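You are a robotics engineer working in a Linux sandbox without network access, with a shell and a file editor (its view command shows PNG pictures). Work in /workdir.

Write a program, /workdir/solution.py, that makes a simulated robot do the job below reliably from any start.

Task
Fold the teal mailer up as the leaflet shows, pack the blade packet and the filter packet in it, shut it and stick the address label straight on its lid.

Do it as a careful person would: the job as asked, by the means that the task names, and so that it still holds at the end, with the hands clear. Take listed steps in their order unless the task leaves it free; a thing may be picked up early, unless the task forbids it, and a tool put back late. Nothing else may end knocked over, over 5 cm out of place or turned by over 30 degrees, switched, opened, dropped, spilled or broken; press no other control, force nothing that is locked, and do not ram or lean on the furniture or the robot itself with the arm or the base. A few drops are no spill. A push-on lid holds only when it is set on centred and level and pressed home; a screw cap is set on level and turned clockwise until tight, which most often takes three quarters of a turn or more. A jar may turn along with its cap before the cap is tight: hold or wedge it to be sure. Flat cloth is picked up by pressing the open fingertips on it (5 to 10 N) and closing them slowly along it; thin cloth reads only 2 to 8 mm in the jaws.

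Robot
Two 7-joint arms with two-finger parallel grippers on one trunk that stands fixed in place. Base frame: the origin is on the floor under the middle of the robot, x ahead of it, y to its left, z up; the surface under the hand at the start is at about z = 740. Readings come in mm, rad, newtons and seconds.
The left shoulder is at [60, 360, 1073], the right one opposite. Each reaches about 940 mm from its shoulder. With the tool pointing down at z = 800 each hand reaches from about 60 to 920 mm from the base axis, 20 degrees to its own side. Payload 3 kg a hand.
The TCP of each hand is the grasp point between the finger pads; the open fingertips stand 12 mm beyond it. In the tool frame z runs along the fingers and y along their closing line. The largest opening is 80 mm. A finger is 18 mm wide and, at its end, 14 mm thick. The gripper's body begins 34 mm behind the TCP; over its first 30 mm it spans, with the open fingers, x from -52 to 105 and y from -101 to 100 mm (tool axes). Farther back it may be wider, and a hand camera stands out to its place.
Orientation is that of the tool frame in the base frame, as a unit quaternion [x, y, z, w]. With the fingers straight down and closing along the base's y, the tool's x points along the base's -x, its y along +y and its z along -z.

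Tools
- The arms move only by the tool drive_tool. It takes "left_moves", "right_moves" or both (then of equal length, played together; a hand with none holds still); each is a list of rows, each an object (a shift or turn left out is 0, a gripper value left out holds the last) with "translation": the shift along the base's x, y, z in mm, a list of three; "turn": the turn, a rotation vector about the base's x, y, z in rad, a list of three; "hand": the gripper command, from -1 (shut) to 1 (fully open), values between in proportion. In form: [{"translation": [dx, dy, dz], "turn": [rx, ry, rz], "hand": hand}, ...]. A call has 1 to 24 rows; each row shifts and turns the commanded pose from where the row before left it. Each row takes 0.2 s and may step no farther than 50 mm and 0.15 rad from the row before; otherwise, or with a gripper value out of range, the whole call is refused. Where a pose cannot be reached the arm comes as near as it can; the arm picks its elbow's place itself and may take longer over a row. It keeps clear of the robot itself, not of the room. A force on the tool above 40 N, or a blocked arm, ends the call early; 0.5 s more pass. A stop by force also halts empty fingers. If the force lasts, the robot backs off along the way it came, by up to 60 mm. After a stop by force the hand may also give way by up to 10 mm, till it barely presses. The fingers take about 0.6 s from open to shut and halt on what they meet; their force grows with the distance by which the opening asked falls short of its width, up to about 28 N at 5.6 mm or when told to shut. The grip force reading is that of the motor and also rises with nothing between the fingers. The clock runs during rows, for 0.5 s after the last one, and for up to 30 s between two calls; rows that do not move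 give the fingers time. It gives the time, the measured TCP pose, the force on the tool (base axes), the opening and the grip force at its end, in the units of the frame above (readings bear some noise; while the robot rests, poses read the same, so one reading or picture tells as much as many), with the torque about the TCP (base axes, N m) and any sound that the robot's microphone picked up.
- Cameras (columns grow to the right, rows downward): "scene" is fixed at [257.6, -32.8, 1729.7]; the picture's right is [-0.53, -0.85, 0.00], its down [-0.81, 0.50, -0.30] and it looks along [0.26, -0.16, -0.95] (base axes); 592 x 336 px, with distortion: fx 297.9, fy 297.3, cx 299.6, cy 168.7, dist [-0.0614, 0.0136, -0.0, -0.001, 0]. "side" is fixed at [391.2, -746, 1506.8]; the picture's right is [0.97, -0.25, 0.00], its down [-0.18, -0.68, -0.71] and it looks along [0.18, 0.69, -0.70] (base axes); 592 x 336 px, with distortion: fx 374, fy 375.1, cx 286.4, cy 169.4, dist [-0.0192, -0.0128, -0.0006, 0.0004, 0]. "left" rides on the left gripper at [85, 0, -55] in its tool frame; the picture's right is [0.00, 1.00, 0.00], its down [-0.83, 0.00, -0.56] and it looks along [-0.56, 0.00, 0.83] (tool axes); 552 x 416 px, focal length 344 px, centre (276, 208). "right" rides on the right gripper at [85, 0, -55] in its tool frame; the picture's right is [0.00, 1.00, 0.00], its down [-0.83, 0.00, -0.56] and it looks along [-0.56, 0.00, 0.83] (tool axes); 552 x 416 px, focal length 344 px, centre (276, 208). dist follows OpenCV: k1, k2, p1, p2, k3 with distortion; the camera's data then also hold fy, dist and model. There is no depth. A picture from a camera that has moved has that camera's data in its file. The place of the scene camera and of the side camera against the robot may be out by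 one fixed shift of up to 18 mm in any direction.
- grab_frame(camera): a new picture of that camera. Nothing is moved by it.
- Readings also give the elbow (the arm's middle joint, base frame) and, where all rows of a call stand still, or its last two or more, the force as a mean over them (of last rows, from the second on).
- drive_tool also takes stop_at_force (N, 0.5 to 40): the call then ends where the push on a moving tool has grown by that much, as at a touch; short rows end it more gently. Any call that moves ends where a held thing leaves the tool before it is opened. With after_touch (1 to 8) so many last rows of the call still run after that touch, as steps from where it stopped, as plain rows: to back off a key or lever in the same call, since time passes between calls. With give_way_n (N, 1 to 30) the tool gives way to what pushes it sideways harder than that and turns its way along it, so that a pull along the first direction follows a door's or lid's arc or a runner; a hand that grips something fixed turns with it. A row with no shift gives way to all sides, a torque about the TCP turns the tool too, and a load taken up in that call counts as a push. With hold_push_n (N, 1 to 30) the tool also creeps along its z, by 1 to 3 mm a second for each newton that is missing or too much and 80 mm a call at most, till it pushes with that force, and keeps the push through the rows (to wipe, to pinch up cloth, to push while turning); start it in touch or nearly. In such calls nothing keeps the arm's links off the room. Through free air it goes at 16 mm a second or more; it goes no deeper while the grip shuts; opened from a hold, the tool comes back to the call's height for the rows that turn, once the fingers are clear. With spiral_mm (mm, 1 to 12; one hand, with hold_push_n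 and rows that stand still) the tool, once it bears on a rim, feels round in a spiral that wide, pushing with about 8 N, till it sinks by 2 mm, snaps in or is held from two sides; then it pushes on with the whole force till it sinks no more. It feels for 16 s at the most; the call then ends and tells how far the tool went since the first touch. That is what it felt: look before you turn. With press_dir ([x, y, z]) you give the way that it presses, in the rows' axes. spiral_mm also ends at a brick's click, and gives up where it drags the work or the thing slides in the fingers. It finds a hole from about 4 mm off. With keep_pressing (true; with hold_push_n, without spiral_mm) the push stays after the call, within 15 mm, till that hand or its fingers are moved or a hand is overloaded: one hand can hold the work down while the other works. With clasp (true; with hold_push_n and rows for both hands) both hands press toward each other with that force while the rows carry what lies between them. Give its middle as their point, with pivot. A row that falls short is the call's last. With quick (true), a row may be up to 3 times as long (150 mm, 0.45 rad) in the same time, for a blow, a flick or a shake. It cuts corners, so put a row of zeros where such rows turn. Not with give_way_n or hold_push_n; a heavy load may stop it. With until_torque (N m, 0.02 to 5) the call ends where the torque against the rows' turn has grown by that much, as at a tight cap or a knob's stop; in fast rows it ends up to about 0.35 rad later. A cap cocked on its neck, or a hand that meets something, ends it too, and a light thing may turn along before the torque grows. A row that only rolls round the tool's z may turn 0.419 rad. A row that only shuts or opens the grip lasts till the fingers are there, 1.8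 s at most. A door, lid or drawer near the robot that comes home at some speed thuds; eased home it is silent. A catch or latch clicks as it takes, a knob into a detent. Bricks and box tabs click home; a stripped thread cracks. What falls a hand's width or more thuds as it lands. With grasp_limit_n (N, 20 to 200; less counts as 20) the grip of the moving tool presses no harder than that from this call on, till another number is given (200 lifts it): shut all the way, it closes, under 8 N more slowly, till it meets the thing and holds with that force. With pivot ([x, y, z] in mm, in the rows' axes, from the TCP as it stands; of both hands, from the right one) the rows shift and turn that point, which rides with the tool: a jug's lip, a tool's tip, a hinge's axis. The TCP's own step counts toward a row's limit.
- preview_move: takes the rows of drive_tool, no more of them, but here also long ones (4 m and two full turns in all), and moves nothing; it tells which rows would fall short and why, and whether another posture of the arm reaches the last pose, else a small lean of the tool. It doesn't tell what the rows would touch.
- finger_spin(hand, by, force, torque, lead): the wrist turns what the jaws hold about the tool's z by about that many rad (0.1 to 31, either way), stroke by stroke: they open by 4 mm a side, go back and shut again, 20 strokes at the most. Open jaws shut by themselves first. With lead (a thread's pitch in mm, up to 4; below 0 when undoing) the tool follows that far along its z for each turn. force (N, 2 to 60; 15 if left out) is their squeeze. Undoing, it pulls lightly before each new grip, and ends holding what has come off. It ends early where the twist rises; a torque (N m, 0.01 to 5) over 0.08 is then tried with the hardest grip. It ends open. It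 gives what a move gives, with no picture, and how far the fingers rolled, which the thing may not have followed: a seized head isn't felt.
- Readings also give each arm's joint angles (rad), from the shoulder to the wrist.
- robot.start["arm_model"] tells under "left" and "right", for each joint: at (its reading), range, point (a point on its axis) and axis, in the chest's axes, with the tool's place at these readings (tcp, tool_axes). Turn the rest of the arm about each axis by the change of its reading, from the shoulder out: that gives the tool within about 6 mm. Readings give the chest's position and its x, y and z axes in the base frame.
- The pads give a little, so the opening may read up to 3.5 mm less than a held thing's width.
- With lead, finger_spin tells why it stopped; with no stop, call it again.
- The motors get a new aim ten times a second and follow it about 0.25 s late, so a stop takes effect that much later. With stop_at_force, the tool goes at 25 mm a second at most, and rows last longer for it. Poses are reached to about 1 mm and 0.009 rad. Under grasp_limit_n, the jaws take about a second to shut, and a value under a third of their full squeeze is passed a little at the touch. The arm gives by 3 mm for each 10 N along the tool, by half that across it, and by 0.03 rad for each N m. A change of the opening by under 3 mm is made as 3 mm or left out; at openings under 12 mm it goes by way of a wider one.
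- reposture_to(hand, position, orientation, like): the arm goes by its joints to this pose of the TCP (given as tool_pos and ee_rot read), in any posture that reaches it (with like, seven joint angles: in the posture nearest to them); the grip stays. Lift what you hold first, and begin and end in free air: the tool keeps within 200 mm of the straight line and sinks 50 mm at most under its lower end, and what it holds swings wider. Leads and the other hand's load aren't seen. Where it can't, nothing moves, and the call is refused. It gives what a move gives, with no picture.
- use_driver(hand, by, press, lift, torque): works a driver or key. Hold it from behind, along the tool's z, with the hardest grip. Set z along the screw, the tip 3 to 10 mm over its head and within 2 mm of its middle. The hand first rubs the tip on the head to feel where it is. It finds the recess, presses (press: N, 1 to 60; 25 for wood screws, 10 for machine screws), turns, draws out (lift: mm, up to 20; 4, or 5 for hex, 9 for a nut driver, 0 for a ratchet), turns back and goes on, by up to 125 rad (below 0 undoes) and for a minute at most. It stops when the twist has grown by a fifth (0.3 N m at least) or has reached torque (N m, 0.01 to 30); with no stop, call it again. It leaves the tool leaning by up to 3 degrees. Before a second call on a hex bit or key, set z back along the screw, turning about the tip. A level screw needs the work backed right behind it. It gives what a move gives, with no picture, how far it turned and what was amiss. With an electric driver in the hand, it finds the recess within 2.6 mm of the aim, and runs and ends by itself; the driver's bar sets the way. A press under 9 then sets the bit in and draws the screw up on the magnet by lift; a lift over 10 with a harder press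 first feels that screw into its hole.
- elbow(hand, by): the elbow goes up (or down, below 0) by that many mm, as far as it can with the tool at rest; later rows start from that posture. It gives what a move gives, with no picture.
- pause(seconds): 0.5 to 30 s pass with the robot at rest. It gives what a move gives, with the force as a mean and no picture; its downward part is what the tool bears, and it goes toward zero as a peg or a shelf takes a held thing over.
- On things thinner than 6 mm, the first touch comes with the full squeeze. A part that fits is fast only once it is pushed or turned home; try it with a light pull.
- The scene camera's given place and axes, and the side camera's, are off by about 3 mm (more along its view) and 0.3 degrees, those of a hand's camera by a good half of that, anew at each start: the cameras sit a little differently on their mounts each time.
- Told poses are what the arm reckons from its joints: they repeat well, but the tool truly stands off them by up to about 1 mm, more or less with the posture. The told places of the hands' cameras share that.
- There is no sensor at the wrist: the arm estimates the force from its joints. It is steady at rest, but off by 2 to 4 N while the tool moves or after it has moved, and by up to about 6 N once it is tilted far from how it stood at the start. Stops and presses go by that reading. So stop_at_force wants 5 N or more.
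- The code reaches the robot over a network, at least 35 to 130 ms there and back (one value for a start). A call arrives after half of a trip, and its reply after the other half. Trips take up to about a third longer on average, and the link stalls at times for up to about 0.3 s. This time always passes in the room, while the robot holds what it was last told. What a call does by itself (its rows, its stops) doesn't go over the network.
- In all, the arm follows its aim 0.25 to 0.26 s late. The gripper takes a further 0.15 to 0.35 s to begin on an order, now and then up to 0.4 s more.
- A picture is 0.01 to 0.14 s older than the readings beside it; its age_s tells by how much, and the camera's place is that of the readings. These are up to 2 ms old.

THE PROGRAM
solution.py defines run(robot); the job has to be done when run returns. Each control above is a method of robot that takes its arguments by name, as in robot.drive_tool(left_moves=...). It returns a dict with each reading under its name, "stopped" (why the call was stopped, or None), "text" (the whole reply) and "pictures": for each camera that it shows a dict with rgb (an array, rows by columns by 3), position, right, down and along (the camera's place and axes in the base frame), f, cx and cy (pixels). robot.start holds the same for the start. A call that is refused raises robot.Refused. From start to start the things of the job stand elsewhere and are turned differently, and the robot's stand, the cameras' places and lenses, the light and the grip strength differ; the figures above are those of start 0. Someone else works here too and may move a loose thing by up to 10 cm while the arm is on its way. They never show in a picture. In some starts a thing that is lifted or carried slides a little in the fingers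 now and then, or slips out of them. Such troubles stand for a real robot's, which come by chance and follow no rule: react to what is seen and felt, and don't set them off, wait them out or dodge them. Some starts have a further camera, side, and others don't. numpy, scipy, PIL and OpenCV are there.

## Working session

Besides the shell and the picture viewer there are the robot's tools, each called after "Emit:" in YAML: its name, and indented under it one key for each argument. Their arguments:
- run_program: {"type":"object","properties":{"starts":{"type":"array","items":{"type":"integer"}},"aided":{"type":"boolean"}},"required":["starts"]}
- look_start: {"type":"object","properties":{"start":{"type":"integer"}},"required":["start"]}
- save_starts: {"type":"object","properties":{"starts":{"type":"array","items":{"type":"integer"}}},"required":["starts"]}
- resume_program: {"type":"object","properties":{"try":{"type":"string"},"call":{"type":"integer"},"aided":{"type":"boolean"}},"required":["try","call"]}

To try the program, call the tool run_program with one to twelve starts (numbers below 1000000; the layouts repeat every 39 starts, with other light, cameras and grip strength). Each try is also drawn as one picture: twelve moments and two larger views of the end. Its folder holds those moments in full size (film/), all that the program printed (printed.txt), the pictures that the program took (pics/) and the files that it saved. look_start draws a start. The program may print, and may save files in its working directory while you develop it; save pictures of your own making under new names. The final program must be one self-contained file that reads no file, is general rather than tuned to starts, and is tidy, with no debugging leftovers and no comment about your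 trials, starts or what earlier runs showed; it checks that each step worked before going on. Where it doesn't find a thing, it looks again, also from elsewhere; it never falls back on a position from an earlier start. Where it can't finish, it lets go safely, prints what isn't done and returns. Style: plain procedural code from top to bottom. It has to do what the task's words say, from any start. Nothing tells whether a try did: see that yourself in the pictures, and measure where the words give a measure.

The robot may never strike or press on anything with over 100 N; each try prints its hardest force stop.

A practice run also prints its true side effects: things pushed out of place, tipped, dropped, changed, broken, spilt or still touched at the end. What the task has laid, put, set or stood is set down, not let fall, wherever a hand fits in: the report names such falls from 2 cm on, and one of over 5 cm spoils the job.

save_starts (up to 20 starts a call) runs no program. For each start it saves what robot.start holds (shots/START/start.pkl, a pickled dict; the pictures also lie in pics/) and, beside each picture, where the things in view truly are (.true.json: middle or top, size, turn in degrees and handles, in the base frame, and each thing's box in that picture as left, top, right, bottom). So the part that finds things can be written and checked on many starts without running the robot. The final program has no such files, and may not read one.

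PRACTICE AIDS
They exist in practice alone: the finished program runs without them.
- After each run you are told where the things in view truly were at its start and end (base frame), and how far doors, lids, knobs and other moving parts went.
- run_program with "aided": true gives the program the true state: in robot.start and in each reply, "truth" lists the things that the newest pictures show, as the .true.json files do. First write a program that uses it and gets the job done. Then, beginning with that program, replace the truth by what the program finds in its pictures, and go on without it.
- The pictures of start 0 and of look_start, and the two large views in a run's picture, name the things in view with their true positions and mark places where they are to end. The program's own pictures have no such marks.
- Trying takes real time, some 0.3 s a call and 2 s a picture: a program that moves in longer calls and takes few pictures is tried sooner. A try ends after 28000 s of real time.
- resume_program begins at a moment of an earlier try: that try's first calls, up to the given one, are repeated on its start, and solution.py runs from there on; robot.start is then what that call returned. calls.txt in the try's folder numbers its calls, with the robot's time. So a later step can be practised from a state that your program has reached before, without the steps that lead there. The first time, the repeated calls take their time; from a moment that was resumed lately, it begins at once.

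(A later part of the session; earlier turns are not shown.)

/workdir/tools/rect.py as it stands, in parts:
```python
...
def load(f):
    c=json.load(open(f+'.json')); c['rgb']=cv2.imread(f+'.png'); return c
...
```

```bash
cd /workdir
tail -12 runs/038_start31/calls.txt; ls runs/038_start31/film; python3 - <<'E'
import cv2,glob,json,numpy as np
ims=[]
for s in (31,0,5,12,20,26):
    for cam in ('side','right','scene'):
        f=glob.glob(f'/workdir/shots/{s}/pics/*_{cam}.png')
        if not f: continue
        th=json.load(open(f[0].replace('.png','.true.json')))['things']
        t=[x for x in th if x['name']=='label feeder']
        if not t: continue
        b=t[0].get('box') or t[0].get('box_px'); 
        if b is None: print(t[0]); break
        im=cv2.imread(f[0]); cx,cy=int((b[0]+b[2])/2),int((b[1]+b[3])/2); r=int(max(b[2]-b[0],b[3]-b[1])*0.7)
        c=im[max(0,cy-r):cy+r,max(0,cx-r):cx+r]
        if c.size: ims.append(cv2.resize(c,(320,320),interpolation=cv2.INTER_CUBIC))
ims=ims[:12]
while len(ims)%4: ims.append(ims[0]*0)
cv2.imwrite('/workdir/out/v.png',np.vstack([np.hstack(ims[i:i+4]) for i in range(0,len(ims),4)]))
E
```

```text
258 606.5 s drive_tool
259 606.6 s grab_frame
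260 607.8 s drive_tool
261 611.0 s reposture_to
262 615.0 s reposture_to
263 615.2 s grab_frame
264 635.8 s pause
265 635.9 s grab_frame
266 656.5 s pause
267 656.6 s grab_frame
268 677.2 s pause
269 677.3 s grab_frame
00_520s.png
01_520s.png
02_520s.png
03_536s.png
04_566s.png
05_601s.png
06_601s.png
07_615s.png
08_636s.png
09_657s.png
10_677s.png
11_677s.png
{'name': 'label feeder', 'centre': [764.0, -348.0, 777.0], 'size': [120.0, 118.0, 75.0], 'yaw': -81.0, 'tilt': 0, 'foot_top_z': [740.0, 815.0]}
```

View /workdir/out/v.png

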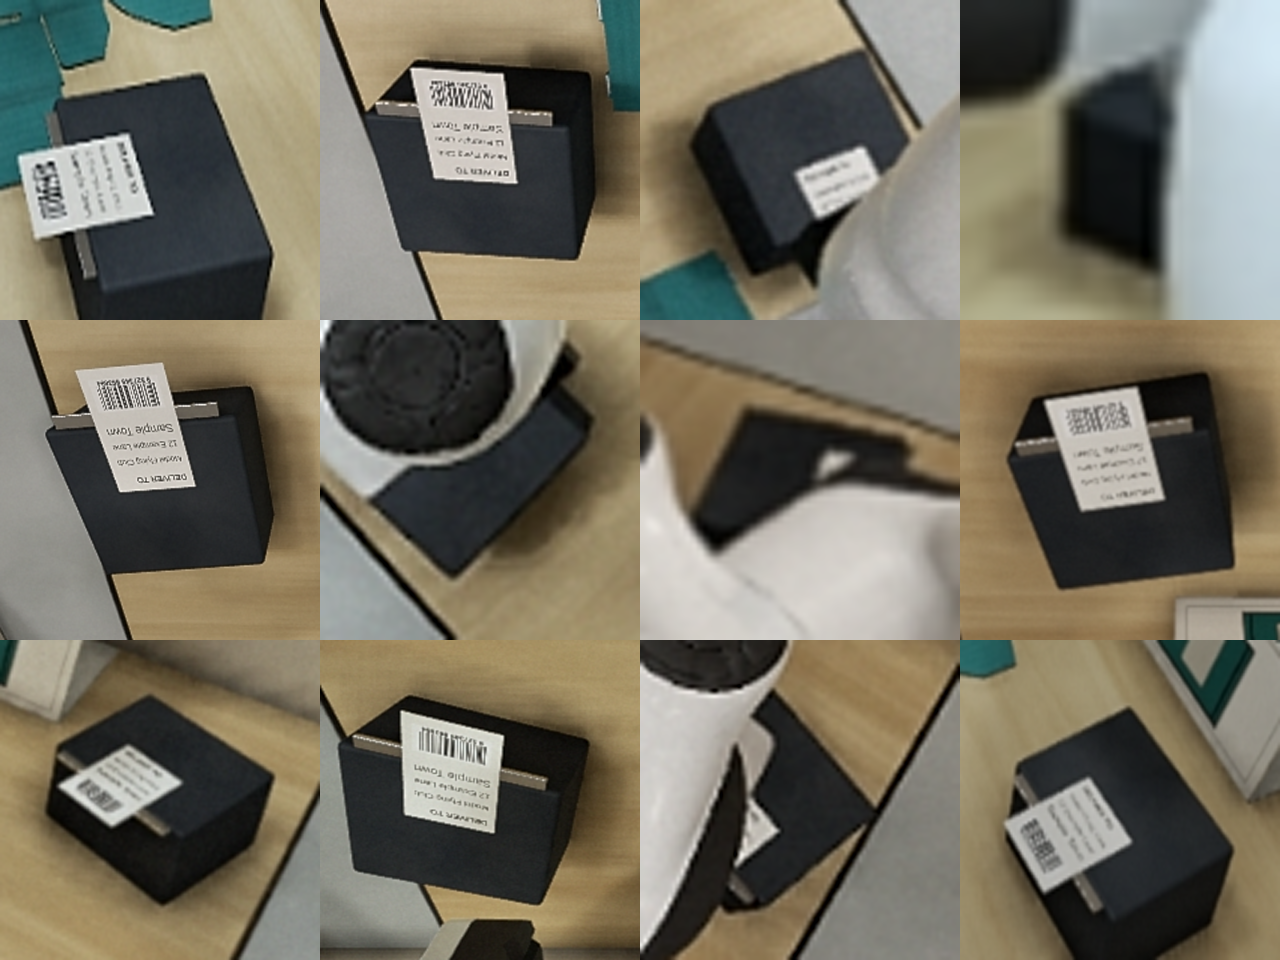

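```bash
cd /workdir; wc -l dev/*.py tools/*.py; cat dev/lib.py
```

```text
   31 dev/a.py
   28 dev/b.py
   40 dev/c.py
   20 dev/d.py
    5 dev/e1.py
   15 dev/e2.py
   12 dev/e3.py
    9 dev/e4.py
   10 dev/e5.py
  181 dev/lib.py
  186 dev/ops.py
   52 tools/dry.py
   20 tools/geo.py
   76 tools/geom.py
   47 tools/kin.py
   15 tools/mont.py
   45 tools/post.py
   22 tools/rect.py
  191 tools/sim.py
   15 tools/summ.py
    8 tools/top.py
 1028 total
import numpy as np, cv2, json, os
from scipy.spatial.transform import Rotation as Rot, Slerp
S={}
HANDS=('left','right')
def A(*x): return np.array(x,float)
def unit(v): v=np.array(v,float); return v/np.linalg.norm(v)
def init(robot):
    S['robot']=robot; S['pressed']=set(); note(robot.start); S['grip']={'left':None,'right':None}
    sync()
def note(r):
    if 'left_tool_pos' in r: S['last']=r
    if 'truth' in r: S['truth']=r['truth']
    S['ncall']=S.get('ncall',-1)+1
    return r
def meas(h):
    r=S['last']; return np.array(r[h+'_tool_pos'],float),Rot.from_quat(r[h+'_ee_rot'])
def sync(hs=HANDS):
    for h in hs: S[h]=meas(h)
def force(h): return np.array(S['last'][h+'_ft_force'])
def T(name):
    for t in S['truth']:
        if t['name']==name or t['name']=='teal mailer '+name: return t
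def angles():
    return ' '.join('%s=%.0f'%(''.join(w[0] for w in t['name'].split()[2:]) if t['name']!='teal mailer lid' else 'lid',t['now']) for t in sorted(S['truth'],key=lambda t:t['name']) if 'now' in t and 'mailer' in t['name'] and abs(t['now'])>2.5)
def set_frame(c,yaw):
    S['c']=A(c[0],c[1],740); S['Rm']=Rot.from_euler('z',yaw,degrees=True)
def W(p): return S['c']+S['Rm'].apply(p)
def M(p): return S['Rm'].inv().apply(np.array(p)-S['c'])
def ori(z,x):
    "tool orientation in the mailer frame from approach z and rough x"
    z=unit(z); x=np.array(x,float); x=unit(x-z*(x@z))
    return Rot.from_matrix(np.c_[x,np.cross(z,x),z])
def pose(p,R,tip=(0,0,0)):
    "base-frame TCP pose that puts the tool point tip at mailer point p"
    Rw=S['Rm']*R
    return W(p)-Rw.apply(tip),Rw
def rows_for(h,wps,ns):
    p,R=S[h]; rows=[]
    for w,n in zip(wps,ns):
        if w is None: rows+=[{} for _ in range(n)]; continue
        dp=(w[0]-p)/n; dv=(w[1]*R.inv()).as_rotvec()/n
        for i in range(n):
            row={'translation':dp.tolist(),'turn':dv.tolist()}
            if len(w)>2 and w[2] is not None: row['hand']=float(np.clip(w[2]/40-1,-1,1))
            rows.append(row)
        p,R=w[0],w[1]
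    return rows,(p,R)
def move(left=None,right=None,step=40,turn=0.13,hold=0,quiet=False,**kw):
    plan={h:(w if isinstance(w,list) else [w]) for h,w in(('left',left),('right',right)) if w is not None}
    m=max(len(w) for w in plan.values()); ns=[1]*m
    for h,wps in plan.items():
        wps+=[None]*(m-len(wps)); p,R=S[h]
        for i,w in enumerate(wps):
            if w is None: continue
            ns[i]=max(ns[i],int(np.ceil(np.linalg.norm(w[0]-p)/step)),int(np.ceil((w[1]*R.inv()).magnitude()/turn))); p,R=w[0],w[1]
    rows={};end={}
    for h in plan: rows[h],end[h]=rows_for(h,plan[h],ns); rows[h]+=[{}]*hold
    N=sum(ns)+hold
    for k in range(0,N,24):
        r=note(S['robot'].drive_tool(**{h+'_moves':rows[h][k:k+24] for h in plan},**kw))
        if r['stopped'] or 'out of reach' in r['text']: break
    if r['stopped']:
        sync(plan); print('  STOP',r['stopped'][:70]); S['stops']=S.get('stops',0)+1
        if S['stops']>2: show('abort'); raise SystemExit
    elif 'out of reach' in r['text']:
        sync(plan); print('  REACH',extra(r)); show('abort'); raise SystemExit
    else:
        for h in plan:
            S[h]=end[h]
            if h in S['pressed'] and np.linalg.norm(force(h))<6 and not kw.get('hold_push_n'): S['pressed'].discard(h); sync([h])
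    for h in plan:
        e=meas(h)[0]-S[h][0]; a=(meas(h)[1]*S[h][1].inv()).magnitude()
        if np.linalg.norm(e)>4 or a>0.04: print('  SHORT',h,np.round(S['Rm'].inv().apply(e),1),round(a,3),extra(r)) if not quiet else None
    if 'sound' in r['text']: print('  ',extra(r))
    return r
def extra(r):
    return [l for l in r['text'].split('\n') if not l.startswith(('stops so far','stopped in','time:','left_','right_','chest ','left joints allow','right joints allow'))]
def show(tag='',hs=HANDS):
    s=tag
    for h in hs:
        p,R=meas(h); s+=' | %s tip%s F%s g%.1f'%(h[0],np.round(M(p+R.apply([0,0,12])),1).tolist(),np.round(S['Rm'].inv().apply(force(h)),1).tolist(),S['last'][h+'_finger_gap'])
    if S.get('q'): s+=' q'+' '.join(str(np.round(S['last'][h+'_joint angles'],1)) for h in HANDS)
    m=T('teal mailer')
    if m: s+=' | box%s y%s t%s'%(np.round(M(m['centre'])).astype(int).tolist(),m['yaw'],m['tilt'])
    print('%.1f'%S['last']['time'],s,'|',angles())
    with open('log.jsonl','a') as f: f.write(json.dumps({'tag':tag,'n':S['ncall'],'truth':S.get('truth'),'c':S['c'].tolist(),'Rm':S['Rm'].as_quat().tolist(),**{k:v for k,v in S['last'].items() if k.startswith(('left_','right_'))}})+'\n')
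def pic(c):
    return note(S['robot'].grab_frame(camera=c))
def pause(t=0.5): return note(S['robot'].pause(seconds=t))
def lean(deg,az):
    "approach vector of a tool whose body leans deg towards azimuth az"
    d,a=np.radians(deg),np.radians(az); return A(-np.sin(d)*np.cos(a),-np.sin(d)*np.sin(a),-np.cos(d))
TIP=A(0,0,12)
def refit():
    "frame from the truth"
    m=T('teal mailer'); yaw=m['yaw']
    for n,s in(('right outer wall',1),('left outer wall',-1)):
        pass
    a,b=T('right outer wall'),T('left outer wall')
    if a and b:
        d=np.array(a['pivot'])-b['pivot']; yaw=np.degrees(np.arctan2(d[1],d[0]))
    set_frame(m['centre'],yaw)
def ang(n):
    t=T(n); return t['now'] if t else None
def press(h,n,dirn=(0,0,-1),rows=4,keep=False):
    r=note(S['robot'].drive_tool(**{h+'_moves':[{}]*rows},hold_push_n=n,press_dir=S['Rm'].apply(dirn).tolist(),keep_pressing=keep))
    if r['stopped'] or extra(r): print('  press',r['stopped'],extra(r))
    sync([h]); S['pressed'].add(h); return r
def tipat(p,n,R,g=0):
    "pose with the fingertips' end face centred over p and just touching the plane through p that is pushed along n"
    n=unit(n); k=R.inv().apply(n); h=9*abs(k[0])+(14+g/2)*abs(k[1])
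    return pose(np.array(p,float)-n*h,R,TIP)
def rectp(u0,u1,v0,v1): return [(u0,v0),(u1,v0),(u1,v1),(u0,v1)]
PAN={'base':(None,None,None,rectp(-87,87,-53,53)),
 'fw':('base',(0,-54),(-1,0),rectp(-85,85,-112,-55)),
 'bw':('base',(0,54),(1,0),rectp(-85,85,55,111)),
 'lid':('bw',(0,112),(1,0),rectp(-77,77,113,216)),
 'tf':('lid',(0,216.6),(1,0),[(-72,218),(72,218),(72,252),(58,267),(-58,267),(-72,252)])}
for s,n in((1,'r'),(-1,'l')):
    mir=lambda p:[(s*x,y) for x,y in p]
    PAN[n+'fe']=('fw',(s*85,0),(0,-s),mir([(86,-57),(133,-57),(133,-95),(110,-108),(86,-110)]))
    PAN[n+'be']=('bw',(s*85,0),(0,-s),mir([(86,57),(133,57),(133,95),(110,108),(86,110)]))
    PAN[n+'ow']=('base',(s*88.2,0),(0,-s),mir(rectp(89,146,-55,55)))
    PAN[n+'wt']=(n+'ow',(s*146.3,0),(0,-s),mir(rectp(146.3,153.1,-51,51)))
    PAN[n+'iw']=(n+'wt',(s*153.1,0),(0,-s),mir([(154,-51),(208,-47),(208,47),(154,51)]))
    PAN[n+'lw']=('lid',(s*77,0),(0,-s),mir([(78,114),(90,118),(100,124),(112,138),(125,161),(125,195),(78,210)]))
def frame(name,ang):
    par,pv,ax,_=PAN[name]
    if par is None: return Rot.identity(),A(0,0,1.5)
    R0,t0=frame(par,ang); R=Rot.from_rotvec(np.radians(ang.get(name,0))*A(*ax,0)); p=A(*pv,0)
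    return R0*R,t0+R0.apply(p-R.apply(p))
def finger_points(g=0):
    P=[]
    for z in np.arange(12,-25,-1.5):
        w=14+max(0,-6-z)*12/18; d=9+max(0,-6-z)/9
        P+=[(x*d,y*(w+g/2),z-12) for x in np.linspace(-1,1,7) for y in np.linspace(-1,1,9) if abs(x)==1 or abs(y)==1]
    return np.array(P)
def touch(name,ang,spot,R,face=-1,gap=0):
    "fingertip position (mailer frame) that just touches the panel's outer (-1) or inner (+1) face with its centre over spot"
    Rp,tp=frame(name,ang); Q=(Rp.inv()*R).apply(finger_points())+A(*spot,0)
    poly=np.array(PAN[name][3],np.float32)
    on=[cv2.pointPolygonTest(poly,(float(q[0]),float(q[1])),False)>=0 for q in Q]
    return tp+Rp.apply(A(*spot,face*(1.5+gap+(-face*Q[on,2]).max())))
def at(p,R,g=None): return (*pose(p,R,TIP),g)
def tip(h):
    p,R=S[h]; return M(p+R.apply(TIP))
def rot(h): return S['Rm'].inv()*S[h][1]
def shift(h,d,g=None): return (S[h][0]+S['Rm'].apply(d),S[h][1],g)
DOWN=ori([0,0,-1],[0,-1,0])
def hold(h,p,R,n=20,g=None,keep=True):
    "press on the card under fingertip position p"
    low=R.apply(finger_points(S['last'][h+'_finger_gap'] if g is None else g))[:,2].min()
    move(**{h:at(A(p[0],p[1],3-low+3),R,g)},step=25)
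    press(h,n,rows=6,keep=keep)
def drag(h,c,yaw,n=8):
    "slide the pressed blank to centre c, yaw"
    p,R=tip(h),rot(h); set_frame(c,yaw)
    move(**{h:at(p,R)},step=8,turn=0.05,hold_push_n=n,press_dir=[0,0,-1],quiet=True); sync([h])

OUT={'left':-1,'right':1}
def side(h): return OUT[h]*(1 if S['Rm'].apply([1,0,0])[1]<0 else -1)
def yaw(): return S['Rm'].as_euler('zyx',degrees=True)[0]
OTHER={'left':'right','right':'left'}
def tool(cam,lean=0,toward=0,s=1):
    "camera azimuth, lean and its azimuth in the mailer frame; s=-1 mirrors"
    if s<0: cam,toward=180-cam,180-toward
    c,t=np.radians([cam,toward])
    return Rot.from_rotvec(np.radians(lean)*A(-np.sin(t),np.cos(t),0))*ori([0,0,-1],[np.cos(c),np.sin(c),0])
HOME=Rot.from_quat([0,1,0,0])
def split(h,R):
    "swing and twist from the home orientation, the twist within the wrist's range"
    x,y,z,w=(R*HOME.inv()).as_quat(); t=2*np.arctan2(z,w)*OUT[h]; t=((t+2.1)%(2*np.pi)-2.1)*OUT[h]
    return (R*HOME.inv()*Rot.from_rotvec([0,0,-t])).as_rotvec(),t
def swing(h,w):
    "waypoints to w that turn the wrist the way it can go"
    (p0,R0),(p1,R1)=S[h],w[:2]; (a0,t0),(a1,t1)=split(h,R0),split(h,R1)
    n=int(max(np.linalg.norm(p1-p0)/45,(abs(t1-t0)+np.linalg.norm(a1-a0))/0.14))+1
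    return [(p0+k*(p1-p0),Rot.from_rotvec(a0+k*(a1-a0))*Rot.from_rotvec([0,0,t0+k*(t1-t0)])*HOME,w[2]) for k in np.arange(1,n+1)/n]
def fly(**plan): return move(**{h:swing(h,w) for h,w in plan.items()},step=48,turn=0.148)
def turned(h,pivot,rotvec,g=None):
    Q=Rot.from_rotvec(np.radians(rotvec)); return at(A(*pivot)+Q.apply(tip(h)-pivot),Q*rot(h),g)
```

```bash
cd /workdir; cat dev/ops.py; echo ------; cat dev/d.py; echo -----; cat dev/e1.py
```

```text
def slide(n=5,**plan):
    move(**plan,step=5,turn=0.05,hold_push_n=n,press_dir=[0,0,-1],quiet=True); sync(plan); S['pressed']|=set(plan)
def pn(h,k): return 'lr'[side(h)>0]+k
def point(name,ang,spot,off=0):
    R,t=frame(name,ang); return t+R.apply(A(*spot,off))
def to_edge(c,yw):
    e=1 if yw<0 else -1
    R={h:ori([0,0,-1],[-side(h),0,0]) for h in HANDS}
    corner={h:A(side(h)*143.5,69*e,0) for h in HANDS}
    off={h:A(side(h)*6,6*e,0) for h in HANDS}
    fly(**{h:at(corner[h]+off[h]+A(0,0,120),R[h],0) for h in HANDS})
    move(**{h:at(corner[h]+off[h]+A(0,0,2.5),R[h],0) for h in HANDS},step=20)
    r=note(S['robot'].drive_tool(left_moves=[{}]*5,right_moves=[{}]*5,hold_push_n=5,press_dir=[0,0,-1])); sync(); show('.down')
    def here(h): return at(A(*corner[h][:2],tip(h)[2]),R[h])
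    slide(**{h:here(h) for h in HANDS}); show('.in')
    c0,y0=S['c'][:2].copy(),yaw(); way={h:[] for h in HANDS}
    for k in np.linspace(0,1,5)[1:]:
        set_frame(c0+k*(A(*c)-c0),y0+k*(yw-y0))
        for h in HANDS: way[h].append(here(h))
    slide(**way); show('pushed')
    move(**{h:[shift(h,off[h]*0.4+A(0,0,5)),shift(h,A(0,0,100))] for h in HANDS})
def hold_card(h,p,R,g,n=24,like=None):
    low=R.apply(finger_points(g))[:,2].min(); z=3-low
    arrive(h,A(*p,z+90),R,g,like) if like else fly(**{h:at(A(*p,z+90),R,g)})
    move(**{h:at(A(*p,z+22),R)},step=25); move(**{h:at(A(*p,z+2),R)},step=4); press(h,n,rows=6,keep=True)
def sweep(h,name,st,spot,R,a,b,step=12,hold=2):
    move(**{h:[at(touch(name,{**st,name:t},spot,R),R) for t in np.linspace(a,b,int(abs(a-b)/9)+2)]},step=step,hold=hold); show('%s %d'%(name,b))
def fold_at_edge(name):
    e,crease,tipv,top,back=(-1,-54,-112,137,82) if name=='fw' else (1,216.6,268,176,70)
    Rh=ori(lean(42,-90*e),[0,e,0]); Rf=ori(lean(44,90*e),[0,-e,0]); u=32*side('left')
    fly(left=at(A(u,tipv+e*23,90),Rf,0))
    hold_card('right',(12*side('right'),crease-e*back),Rh,80); show('held')
    move(left=[at(A(u,tipv+e*23,-18),Rf),at(A(u,tipv-e*9,-20),Rf)],step=15)
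    spot=(u,tipv-e*12)
    def sw(a,b): move(left=[at(touch(name,{name:t},spot,Rf),Rf) for t in np.linspace(a,b,int(abs(a-b)/8)+2)],step=10,hold=2); show('%s %d'%(name,b))
    sw(0,60); sw(60,top)
    if name=='fw':
        move(left=[at(touch(name,{name:t},spot,Rf),Rf) for t in(145,152,159,163)],step=2.5,hold=2); show('over'); top=150
    pause(16); show('dwelt'); sw(top,top*0.53)
    move(left=[shift('left',[0,25*e,10]),shift('left',[40*side('left'),40*e,120])],right=[shift('right',[0,0,30]),shift('right',[0,0,120])]); show('up')
def let_go(h,g=40):
    move(**{h:shift(h,[0,0,0],g)},hold=3); move(**{h:shift(h,-rot(h).apply([0,0,80]))})
def repose(h,w,like):
    note(S['robot'].reposture_to(hand=h,position=w[0].tolist(),orientation=w[1].as_quat().tolist(),like=like)); sync([h])
def park(h): rise(h); repose(h,(A(520,-OUT[h]*300,1000),HOME),[-1.0,-0.3,1.1,2.4,0.4,0.9,-0.1])
def rise(h,z=200):
    if tip(h)[2]<z-20: move(**{h:shift(h,[0,0,z-tip(h)[2]])},step=48)
def arrive(h,p,R,g,like,out=60):
    rise(h); repose(h,at(A(p[0]+side(h)*out,p[1],200),R),like); move(**{h:at(p,R,g)},step=48)
def turn_round(h,name,c,yw):
    park(OTHER[h]); s=side(h); R=tool(180,0,0,s)
    p=A(-s*50,-60,30) if name=='fw' else A(-s*40,212,24)
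    fly(**{h:at(p+A(0,0,90),R,44)}); move(**{h:at(p,R)},step=20); move(**{h:at(p,R,0)},hold=4); show('pinched',[h])
    up=A(0,0,180); move(**{h:at(p+up,R)},step=20); show('lifted',[h])
    mid=A(0,45,0); m0,y0=W(mid),yaw(); set_frame(c,yw); m1=W(mid); y1=y0+((yw-y0)*OUT[h])%360*OUT[h]; way=[]
    for k in np.linspace(0,1,13)[1:]:
        y=y0+k*(y1-y0); set_frame(m0+k*(m1-m0)-Rot.from_euler('z',y,degrees=True).apply(mid),y); way.append(at(p+up,R))
    move(**{h:way},step=25,turn=0.1,hold=3); show('turned',[h])
    move(**{h:at(p,R)},step=15,hold=2); show('set',[h]); let_go(h); show('free',[h])
def about_u(d): return Rot.from_rotvec([np.radians(d),0,0])
def pinch_tuck(h,u,lean=20,tf=104,like=[-0.6,0.5,1.0,2.4,-0.3,0.4,-1.0]):
    s=side(h); R=about_u(tf-90)*tool(0,lean,0,s); p=point('tf',{'tf':tf},(s*u,240))
    arrive(h,p-R.apply([0,0,90]),R,44,like); move(**{h:at(p,R)},step=20)
    move(**{h:at(p,R,0)},hold=4); show('.pinched',[h])
def wing(h):
    s=side(h); o=OTHER[h]; n=pn(h,'lw'); Rh=tool(180,46,0,s)
    fly(**{h:at(A(s*190,150,140),tool(180,30,0,s),0)})
    pinch_tuck(o,20); flat=turned(o,(0,216.6,1.5),(8,0,0))
    move(**{o:shift(o,[0,0,45]),h:at(A(s*160,180,60),Rh)},step=15); show('lift')
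    move(**{h:[at(A(s*150,180,10),Rh),at(A(s*111,180,10),Rh)]},step=12)
    move(**{o:flat},step=5); press(o,14,keep=True); show('down')
    def way(a,b): return [at(touch(n,{n:t},(s*114,np.interp(t,[40,90],[180,166])),Rh),Rh) for t in np.linspace(a,b,int(abs(a-b)/9)+2)]
    move(**{h:way(45,100)},step=12); show('100'); move(**{h:way(100,156)},step=12); show('156'); pause(12); move(**{h:way(156,90)},step=15)
    move(**{h:[shift(h,[s*20,0,10]),shift(h,[s*50,0,100])]}); show('up')
def back_wall(edge,y,d=35,hv=-31):
    pinch_tuck('left',15,22,96,[-0.8,0.7,1.3,2.4,-1.2,0.3,0.0]); carry('left',(edge+112+d,y),90,6)
    hold_card('right',(6*side('right'),hv),tool(-90,18,-175),0,22,[-0.6,0.7,1.1,2.0,-0.8,1.0,-2.3]); show('held')
    p0,R0=tip('left')-A(0,216.6,1.5),rot('left'); v0=M(meas('right')[0]+meas('right')[1].apply(TIP))[1]
    def grip(t,lam,turn):
        Q=Rot.from_rotvec([np.radians(turn),0,0]); return at(point('lid',{'bw':t,'lid':lam-t},(0,216.6))+Q.apply(p0),Q*R0)
    def cam(t): return -np.degrees(np.arctan2(58*np.sin(np.radians(t)),58+d-58*np.cos(np.radians(t))))
    move(left=[grip(t,cam(t),k) for t,k in((4,-4),(8,-8),(12,-12),(16,-15),(20,-17))],step=2,hold_push_n=7,press_dir=[0,0,-1],quiet=True); sync(['left']); S['pressed'].add('left'); show('seesaw')
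    move(left=[grip(t,l,k) for t,l,k in((30,-30,-20),(45,-30,-22),(60,-27,-24))],step=4,hold=1); show('tent')
    move(left=[grip(t,l,k) for t,l,k in((80,-21,-24),(100,-12,-22),(120,-3,-18),(139,5,-14))],step=8); show('over')
    pause(15)
    move(left=[grip(t,l,k) for t,l,k in((120,2,-10),(100,0,-5),(80,2,0))],step=10,hold=2); show('back')
    let_go('left'); move(right=shift('right',[0,0,110]),step=25); show('free')
def pinch_front(h,u=56,lean=26,fw=87):
    s=side(h); R=about_u(90-fw)*tool(0,lean,0,s); p=point('fw',{'fw':fw},(s*u,-88))
    arrive(h,p-R.apply([0,0,85]),R,44,[-0.7,0.6,1.1,2.1,-0.2,0.7,-1.3]); move(**{h:at(p,R)},step=20)
    move(**{h:at(p,R,0)},hold=4); show('.pinched',[h])
def pinch_back(h,u=83,lean=32,z=36):
    s=side(h)
    def grip(bw,g=None): return at(point('bw',{'bw':bw},(s*u,54+z)),about_u(bw-90)*tool(0,lean,0,s),g)
    R=about_u(-14)*tool(0,lean,0,s); p=point('bw',{'bw':76},(s*u,54+z))
    arrive(h,p-R.apply([0,0,85]),R,40,[-0.7,0.6,1.1,2.1,-0.2,0.7,-1.3],out=20); move(**{h:at(p,R)},step=20)
    move(**{h:at(p,R,0)},hold=4); show('.pinched',[h]); move(**{h:grip(89)},step=4,hold=1); show('.upright',[h])
def carry(h,c,yw,up=25):
    p,R=tip(h),rot(h); way=[at(p+A(0,0,up),R)]; set_frame(c,yw)
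    move(**{h:way+[at(p+A(0,0,up),R)]},step=20,hold=1); move(**{h:at(p,R)},step=8,hold=2); show('carried',[h])
def back_ear(h,k=0.15):
    s=side(h); n=pn(h,'be'); bw=86
    def grip(a,g=None):
        Rp,tp=frame(n,{'bw':bw,n:a}); R=ori(Rp.apply([-s*k,-1,0]),Rp.apply([s,0,0]))
        return at(tp+Rp.apply([s*114,91,0]),R,g)
    p,R,_=grip(0); p,R=M(p+R.apply(TIP))+A(0,8,0),S['Rm'].inv()*R; arrive(h,p+A(0,0,80),R,56,[-0.7,0.3,0.9,2.4,0,0.5,-1.2]); move(**{h:at(p,R)},step=20); move(**{h:grip(0,0)},hold=4); show('.ear0',[h])
    move(**{h:[grip(a) for a in np.linspace(0,135,10)[1:]]},hold=2); show('ear',[h]); pause(4)
    move(**{h:[grip(a) for a in(120,105,90,80)]}); move(**{h:shift(h,[0,0,0],24)},hold=3); move(**{h:shift(h,[0,0,70])}); show('.ear up',[h])
def front_ear(h):
    s=side(h); n=pn(h,'fe'); R=tool(-90,10,0,s); st={'fw':87}
    P=[touch(n,{**st,n:a},(s*122,-87),R,gap=(5 if a==-40 else 0)) for a in(-40,-25,-10,5,20,35,50,65,80,95,110,125,140,152)]
    fly(**{h:at(P[0]+A(0,0,80),R,0)}); move(**{h:at(P[0],R)},step=25); show('.ear0',[h])
    move(**{h:[at(p,R) for p in P[1:]]},step=12,hold=2); show('ear',[h]); pause(3)
    move(**{h:[at(p,R) for p in P[-2:6:-1]]+[at(P[7]+A(s*4,0,70),R)]},step=20); show('.ear up',[h])
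def flap(h,far=208):
    s=side(h); o=OTHER[h]; v=-8
    def corner(u,z,lean=0,g=0):
        k=np.radians(lean); return at(A(s*(u+(14+g/2)*np.cos(k)),v,z-(14+g/2)*np.sin(k)),tool(-90,lean,0,s),g)
    def arc(r,a,lean): return corner(88+r*np.cos(np.radians(a)),r*np.sin(np.radians(a)),lean)
    fly(**{h:corner(225,125,41)})
    flat=(*S[o],None)
    move(**{o:turned(o,(-s*far,0,0),(0,-s*np.degrees((120 if far>100 else 108)/(far+208)),0)),h:corner(222,66,41)},step=12)
    move(**{h:arc(107,38,41)},step=12); show('tilt')
    move(**{o:flat},step=5); press(o,8,rows=4,keep=True); show('.down')
    move(**{h:[arc(104,a,41*(90-a)/52) for a in np.linspace(46,90,6)]},step=12); show('raised')
    roll(h)
def roll(h,v=-8):
    s=side(h); R=tool(-90,0,0,s)
    def on(u,z,g): return at(A(s*u,v,z),R,g)
    def face(u,z,g): return on(u+g/2,z,g)
    if S.get('old',1):
        move(**{h:[face(86,98,10),face(69,85,26),face(56,68,42)]},step=6); show('over')
        move(**{h:[face(56,50,42),face(62,36,34),face(69,28,26)]},step=5); show('down')
    else:
        move(**{h:[face(92,84,0),face(84,76,10),face(77,68,18),face(73,60,22)]},step=4,hold=4); show('over')
        move(**{h:[face(73,54,22),face(73,48,22)]},step=2); show('half')
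        move(**{h:[face(72,38,22),face(69,28,26)]},step=4); show('down')
    move(**{h:on(82,21,26)},step=3,hold=2); show('.a',[h])
    move(**{h:on(82,20,16)},hold=3); show('.b',[h])
    move(**{h:on(84.5,20,0)},hold=3); show('.c',[h])
    move(**{h:on(84,20,13)},hold=3); press(h,12); show('.d',[h])
    move(**{h:shift(h,[0,0,0],7)},hold=3); press(h,20); show('.e',[h])
    move(**{h:shift(h,[0,0,0],14)},hold=3); press(h,20); show('shut',[h])
    move(**{h:shift(h,[0,0,4],24)},hold=3); move(**{h:shift(h,[0,0,80])}); show('off')
def pack_one(name,width,across,cam,spot,h='left'):
    t=T(name); p=M(t['centre']); a=t['yaw']-yaw()+(0 if across else 90)
    a=cam+(a-cam+90)%180-90; R=tool(a)
    fly(**{h:at(A(p[0],p[1],130),R,80)}); move(**{h:at(A(p[0],p[1],6),R)},step=25); move(**{h:shift(h,[0,0,0],0)},hold=4); show('.gripped',[h])
    move(**{h:at(A(p[0],p[1],150),R)},step=30); R=tool(cam)
    fly(**{h:at(A(*spot,150),R)}); move(**{h:[at(A(*spot,60),R),at(A(*spot,17),R)]},step=15); show('in',[h])
    move(**{h:shift(h,[0,0,0],width+7)},hold=4); move(**{h:shift(h,[0,0,110])},step=30); show('packed',[h]); print([(n,M(T(n)['centre']).round(),T(n)['yaw']) for n in('blade packet','filter packet') if T(n)])
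def pack():
    pack_one('blade packet',34,True,0,(0,2))
    R=tool(90); fly(left=at(A(0,-32,127),R,40)); move(left=[at(A(0,-32,50),R),at(A(0,-32,16.5),R)],step=20); move(left=at(A(0,2,16.5),R),step=6,hold=1); show('pushed',['left'])
    move(left=[shift('left',[0,-5,0]),shift('left',[0,-5,120])],step=30)
    pack_one('filter packet',62,False,90,(0,-14))
def shut_lid():
    sa,sb=side('left'),side('right')
    def grip(t,total,g=None):
        st={'bw':91,'lid':t,'tf':total-91-t}; R=about_u(total-90)*tool(0,12,0,sb)
        return at(point('tf',st,(sb*28,234)),R,g)
    Ra=tool(0,48,0,sa); p=A(sa*79,-36,67.5)
    arrive('left',p+A(sa*10,0,50),Ra,0,[-0.7,0.8,1.1,2.1,-0.2,0.7,-1.3],out=20); move(left=at(p+A(0,0,3),Ra),step=15); press('left',16,rows=6,keep=True); show('held')
    w=grip(-86,99); p=M(w[0]+w[1].apply(TIP)); R=S['Rm'].inv()*w[1]; R=S['Rm'].inv()*w[1]; back=R.apply([0,7*sb,0])*0
    arrive('right',p-R.apply([0,0,70]),R,50,[-0.6,0.5,1.0,2.4,-0.3,0.4,-1.0],out=20); move(right=[at(p-R.apply([0,0,14]),R),at(p-R.apply([0,0,14]),R,20)],step=20,hold=2); move(right=w,step=8); move(right=grip(-86,99,0),hold=3); show('pinched')
    move(right=[grip(t,k) for t,k in((-72,110),(-60,119),(-48,126),(-36,128),(-24,128),(-12,128),(0,128),(12,128),(24,128),(35,128))],step=15); show('upright')
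    move(left=[shift('left',[sa*6,0,12]),shift('left',[sa*90,0,60])],step=20)
    move(right=[grip(t,128) for t in(45,55)],step=12); show('forward')
    def block(t,off=0):
        "one fingertip on the lid, the other behind the back wall"
        p1=point('lid',{'bw':91,'lid':t},(sa*25,112+42),-1.5); p2=A(sa*25,55.5,45); d=p2-p1; g=np.linalg.norm(d)
        R=about_u(np.degrees(np.arctan2(d[2],d[1])))*tool(0,10,0,sa)
        return at((p1+p2)/2-R.apply([0,0,off+1.5]),R,g)
    w=block(55,50); p=M(w[0]+w[1].apply(TIP)); R=S['Rm'].inv()*w[1]
    arrive('left',p,R,w[2],[-0.1,0.7,0.8,2.3,-2.2,0.8,0.8],out=60); move(left=block(55,10),step=20); move(left=block(55),step=3); show('behind')
    let_go('right',60); show('let go')
    Rb=tool(-90,34,-90)
    def guide(t,rel,r,gap=0): return at(touch('tf',{'bw':91,'lid':t,'tf':rel},(sb*10,216.6+r),Rb,gap=gap),Rb,0)
    w=guide(55,40,38,25); fly(right=w); show('above')
    move(right=[guide(55,rel,38) for rel in(45,58,70,82,94,106,116)],step=8,hold=1); show('bent')
    move(left=[block(t) for t in(60,65,70)],right=[guide(t,rel,r) for t,rel,r in((60,116,37),(65,116,32),(70,116,26))],step=3,hold=1); show('entered')
    def top(t,gap=0): return at(touch('lid',{'bw':91,'lid':t},(sb*10,203),Rb,gap=gap),Rb,0)
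    move(right=[shift('right',[0,-18,8]),shift('right',[0,-18,45]),top(70,10)],step=15); show('alone')
    move(right=[top(t) for t in(70,76,82,88)],step=4); show('88'); press('right',12,rows=8); show('pressed'); pause(10)
    move(left=shift('left',-rot('left').apply([0,0,80])),step=25)
    move(right=shift('right',[0,0,14]),step=3,hold=3); show('eased'); move(right=shift('right',[0,0,120]),step=15); show('off')
------
def first_side(y):
    pinch_front('right'); carry('right',(570,y),90,8); press('right',10,keep=True); show('held')
    back_ear('left'); front_ear('left'); let_go('right'); pic('scene'); show('ears')
    pinch_back('right'); press('right',8,keep=True); show('held')
    flap('left'); let_go('right'); park('left'); park('right');  pic('scene'); refit(); show('first')
def second_side():
    pinch_front('left',52); carry('left',(570,0),90); press('left',10,keep=True); back_ear('right'); front_ear('right'); flap('right',88); let_go('left')
    park('left'); park('right'); pic('side'); pic('scene'); show('end')
def run(robot):
    init(robot); refit(); edge=465
    to_edge((edge+85,-60),-90); refit()
    fold_at_edge('fw'); refit()
    turn_round('right','fw',(edge+238,-60),90); pic('scene'); refit()
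    fold_at_edge('tf'); pic('side'); refit()
    wing('left'); let_go('right'); pic('side'); refit(); wing('right'); let_go('left'); pic('side'); refit()
    park('left'); park('right')
    back_wall(edge,-60); park('left'); park('right'); pic('scene'); refit(); show('bw')
    first_side(-90)
    if (ang('right wall top') or 90)<80: return
    second_side()
-----
def run(robot):
    init(robot); pic('scene'); refit()
    pinch_front('left',52); carry('left',(535,-40),90,8); let_go('left'); park('left'); pic('scene'); refit()
    shut_lid(); pic('side'); park('left'); park('right'); pic('scene'); show('end')
    for i in range(3): pause(20); pic('scene'); print(ang('lid'),ang('tuck flap'))
```

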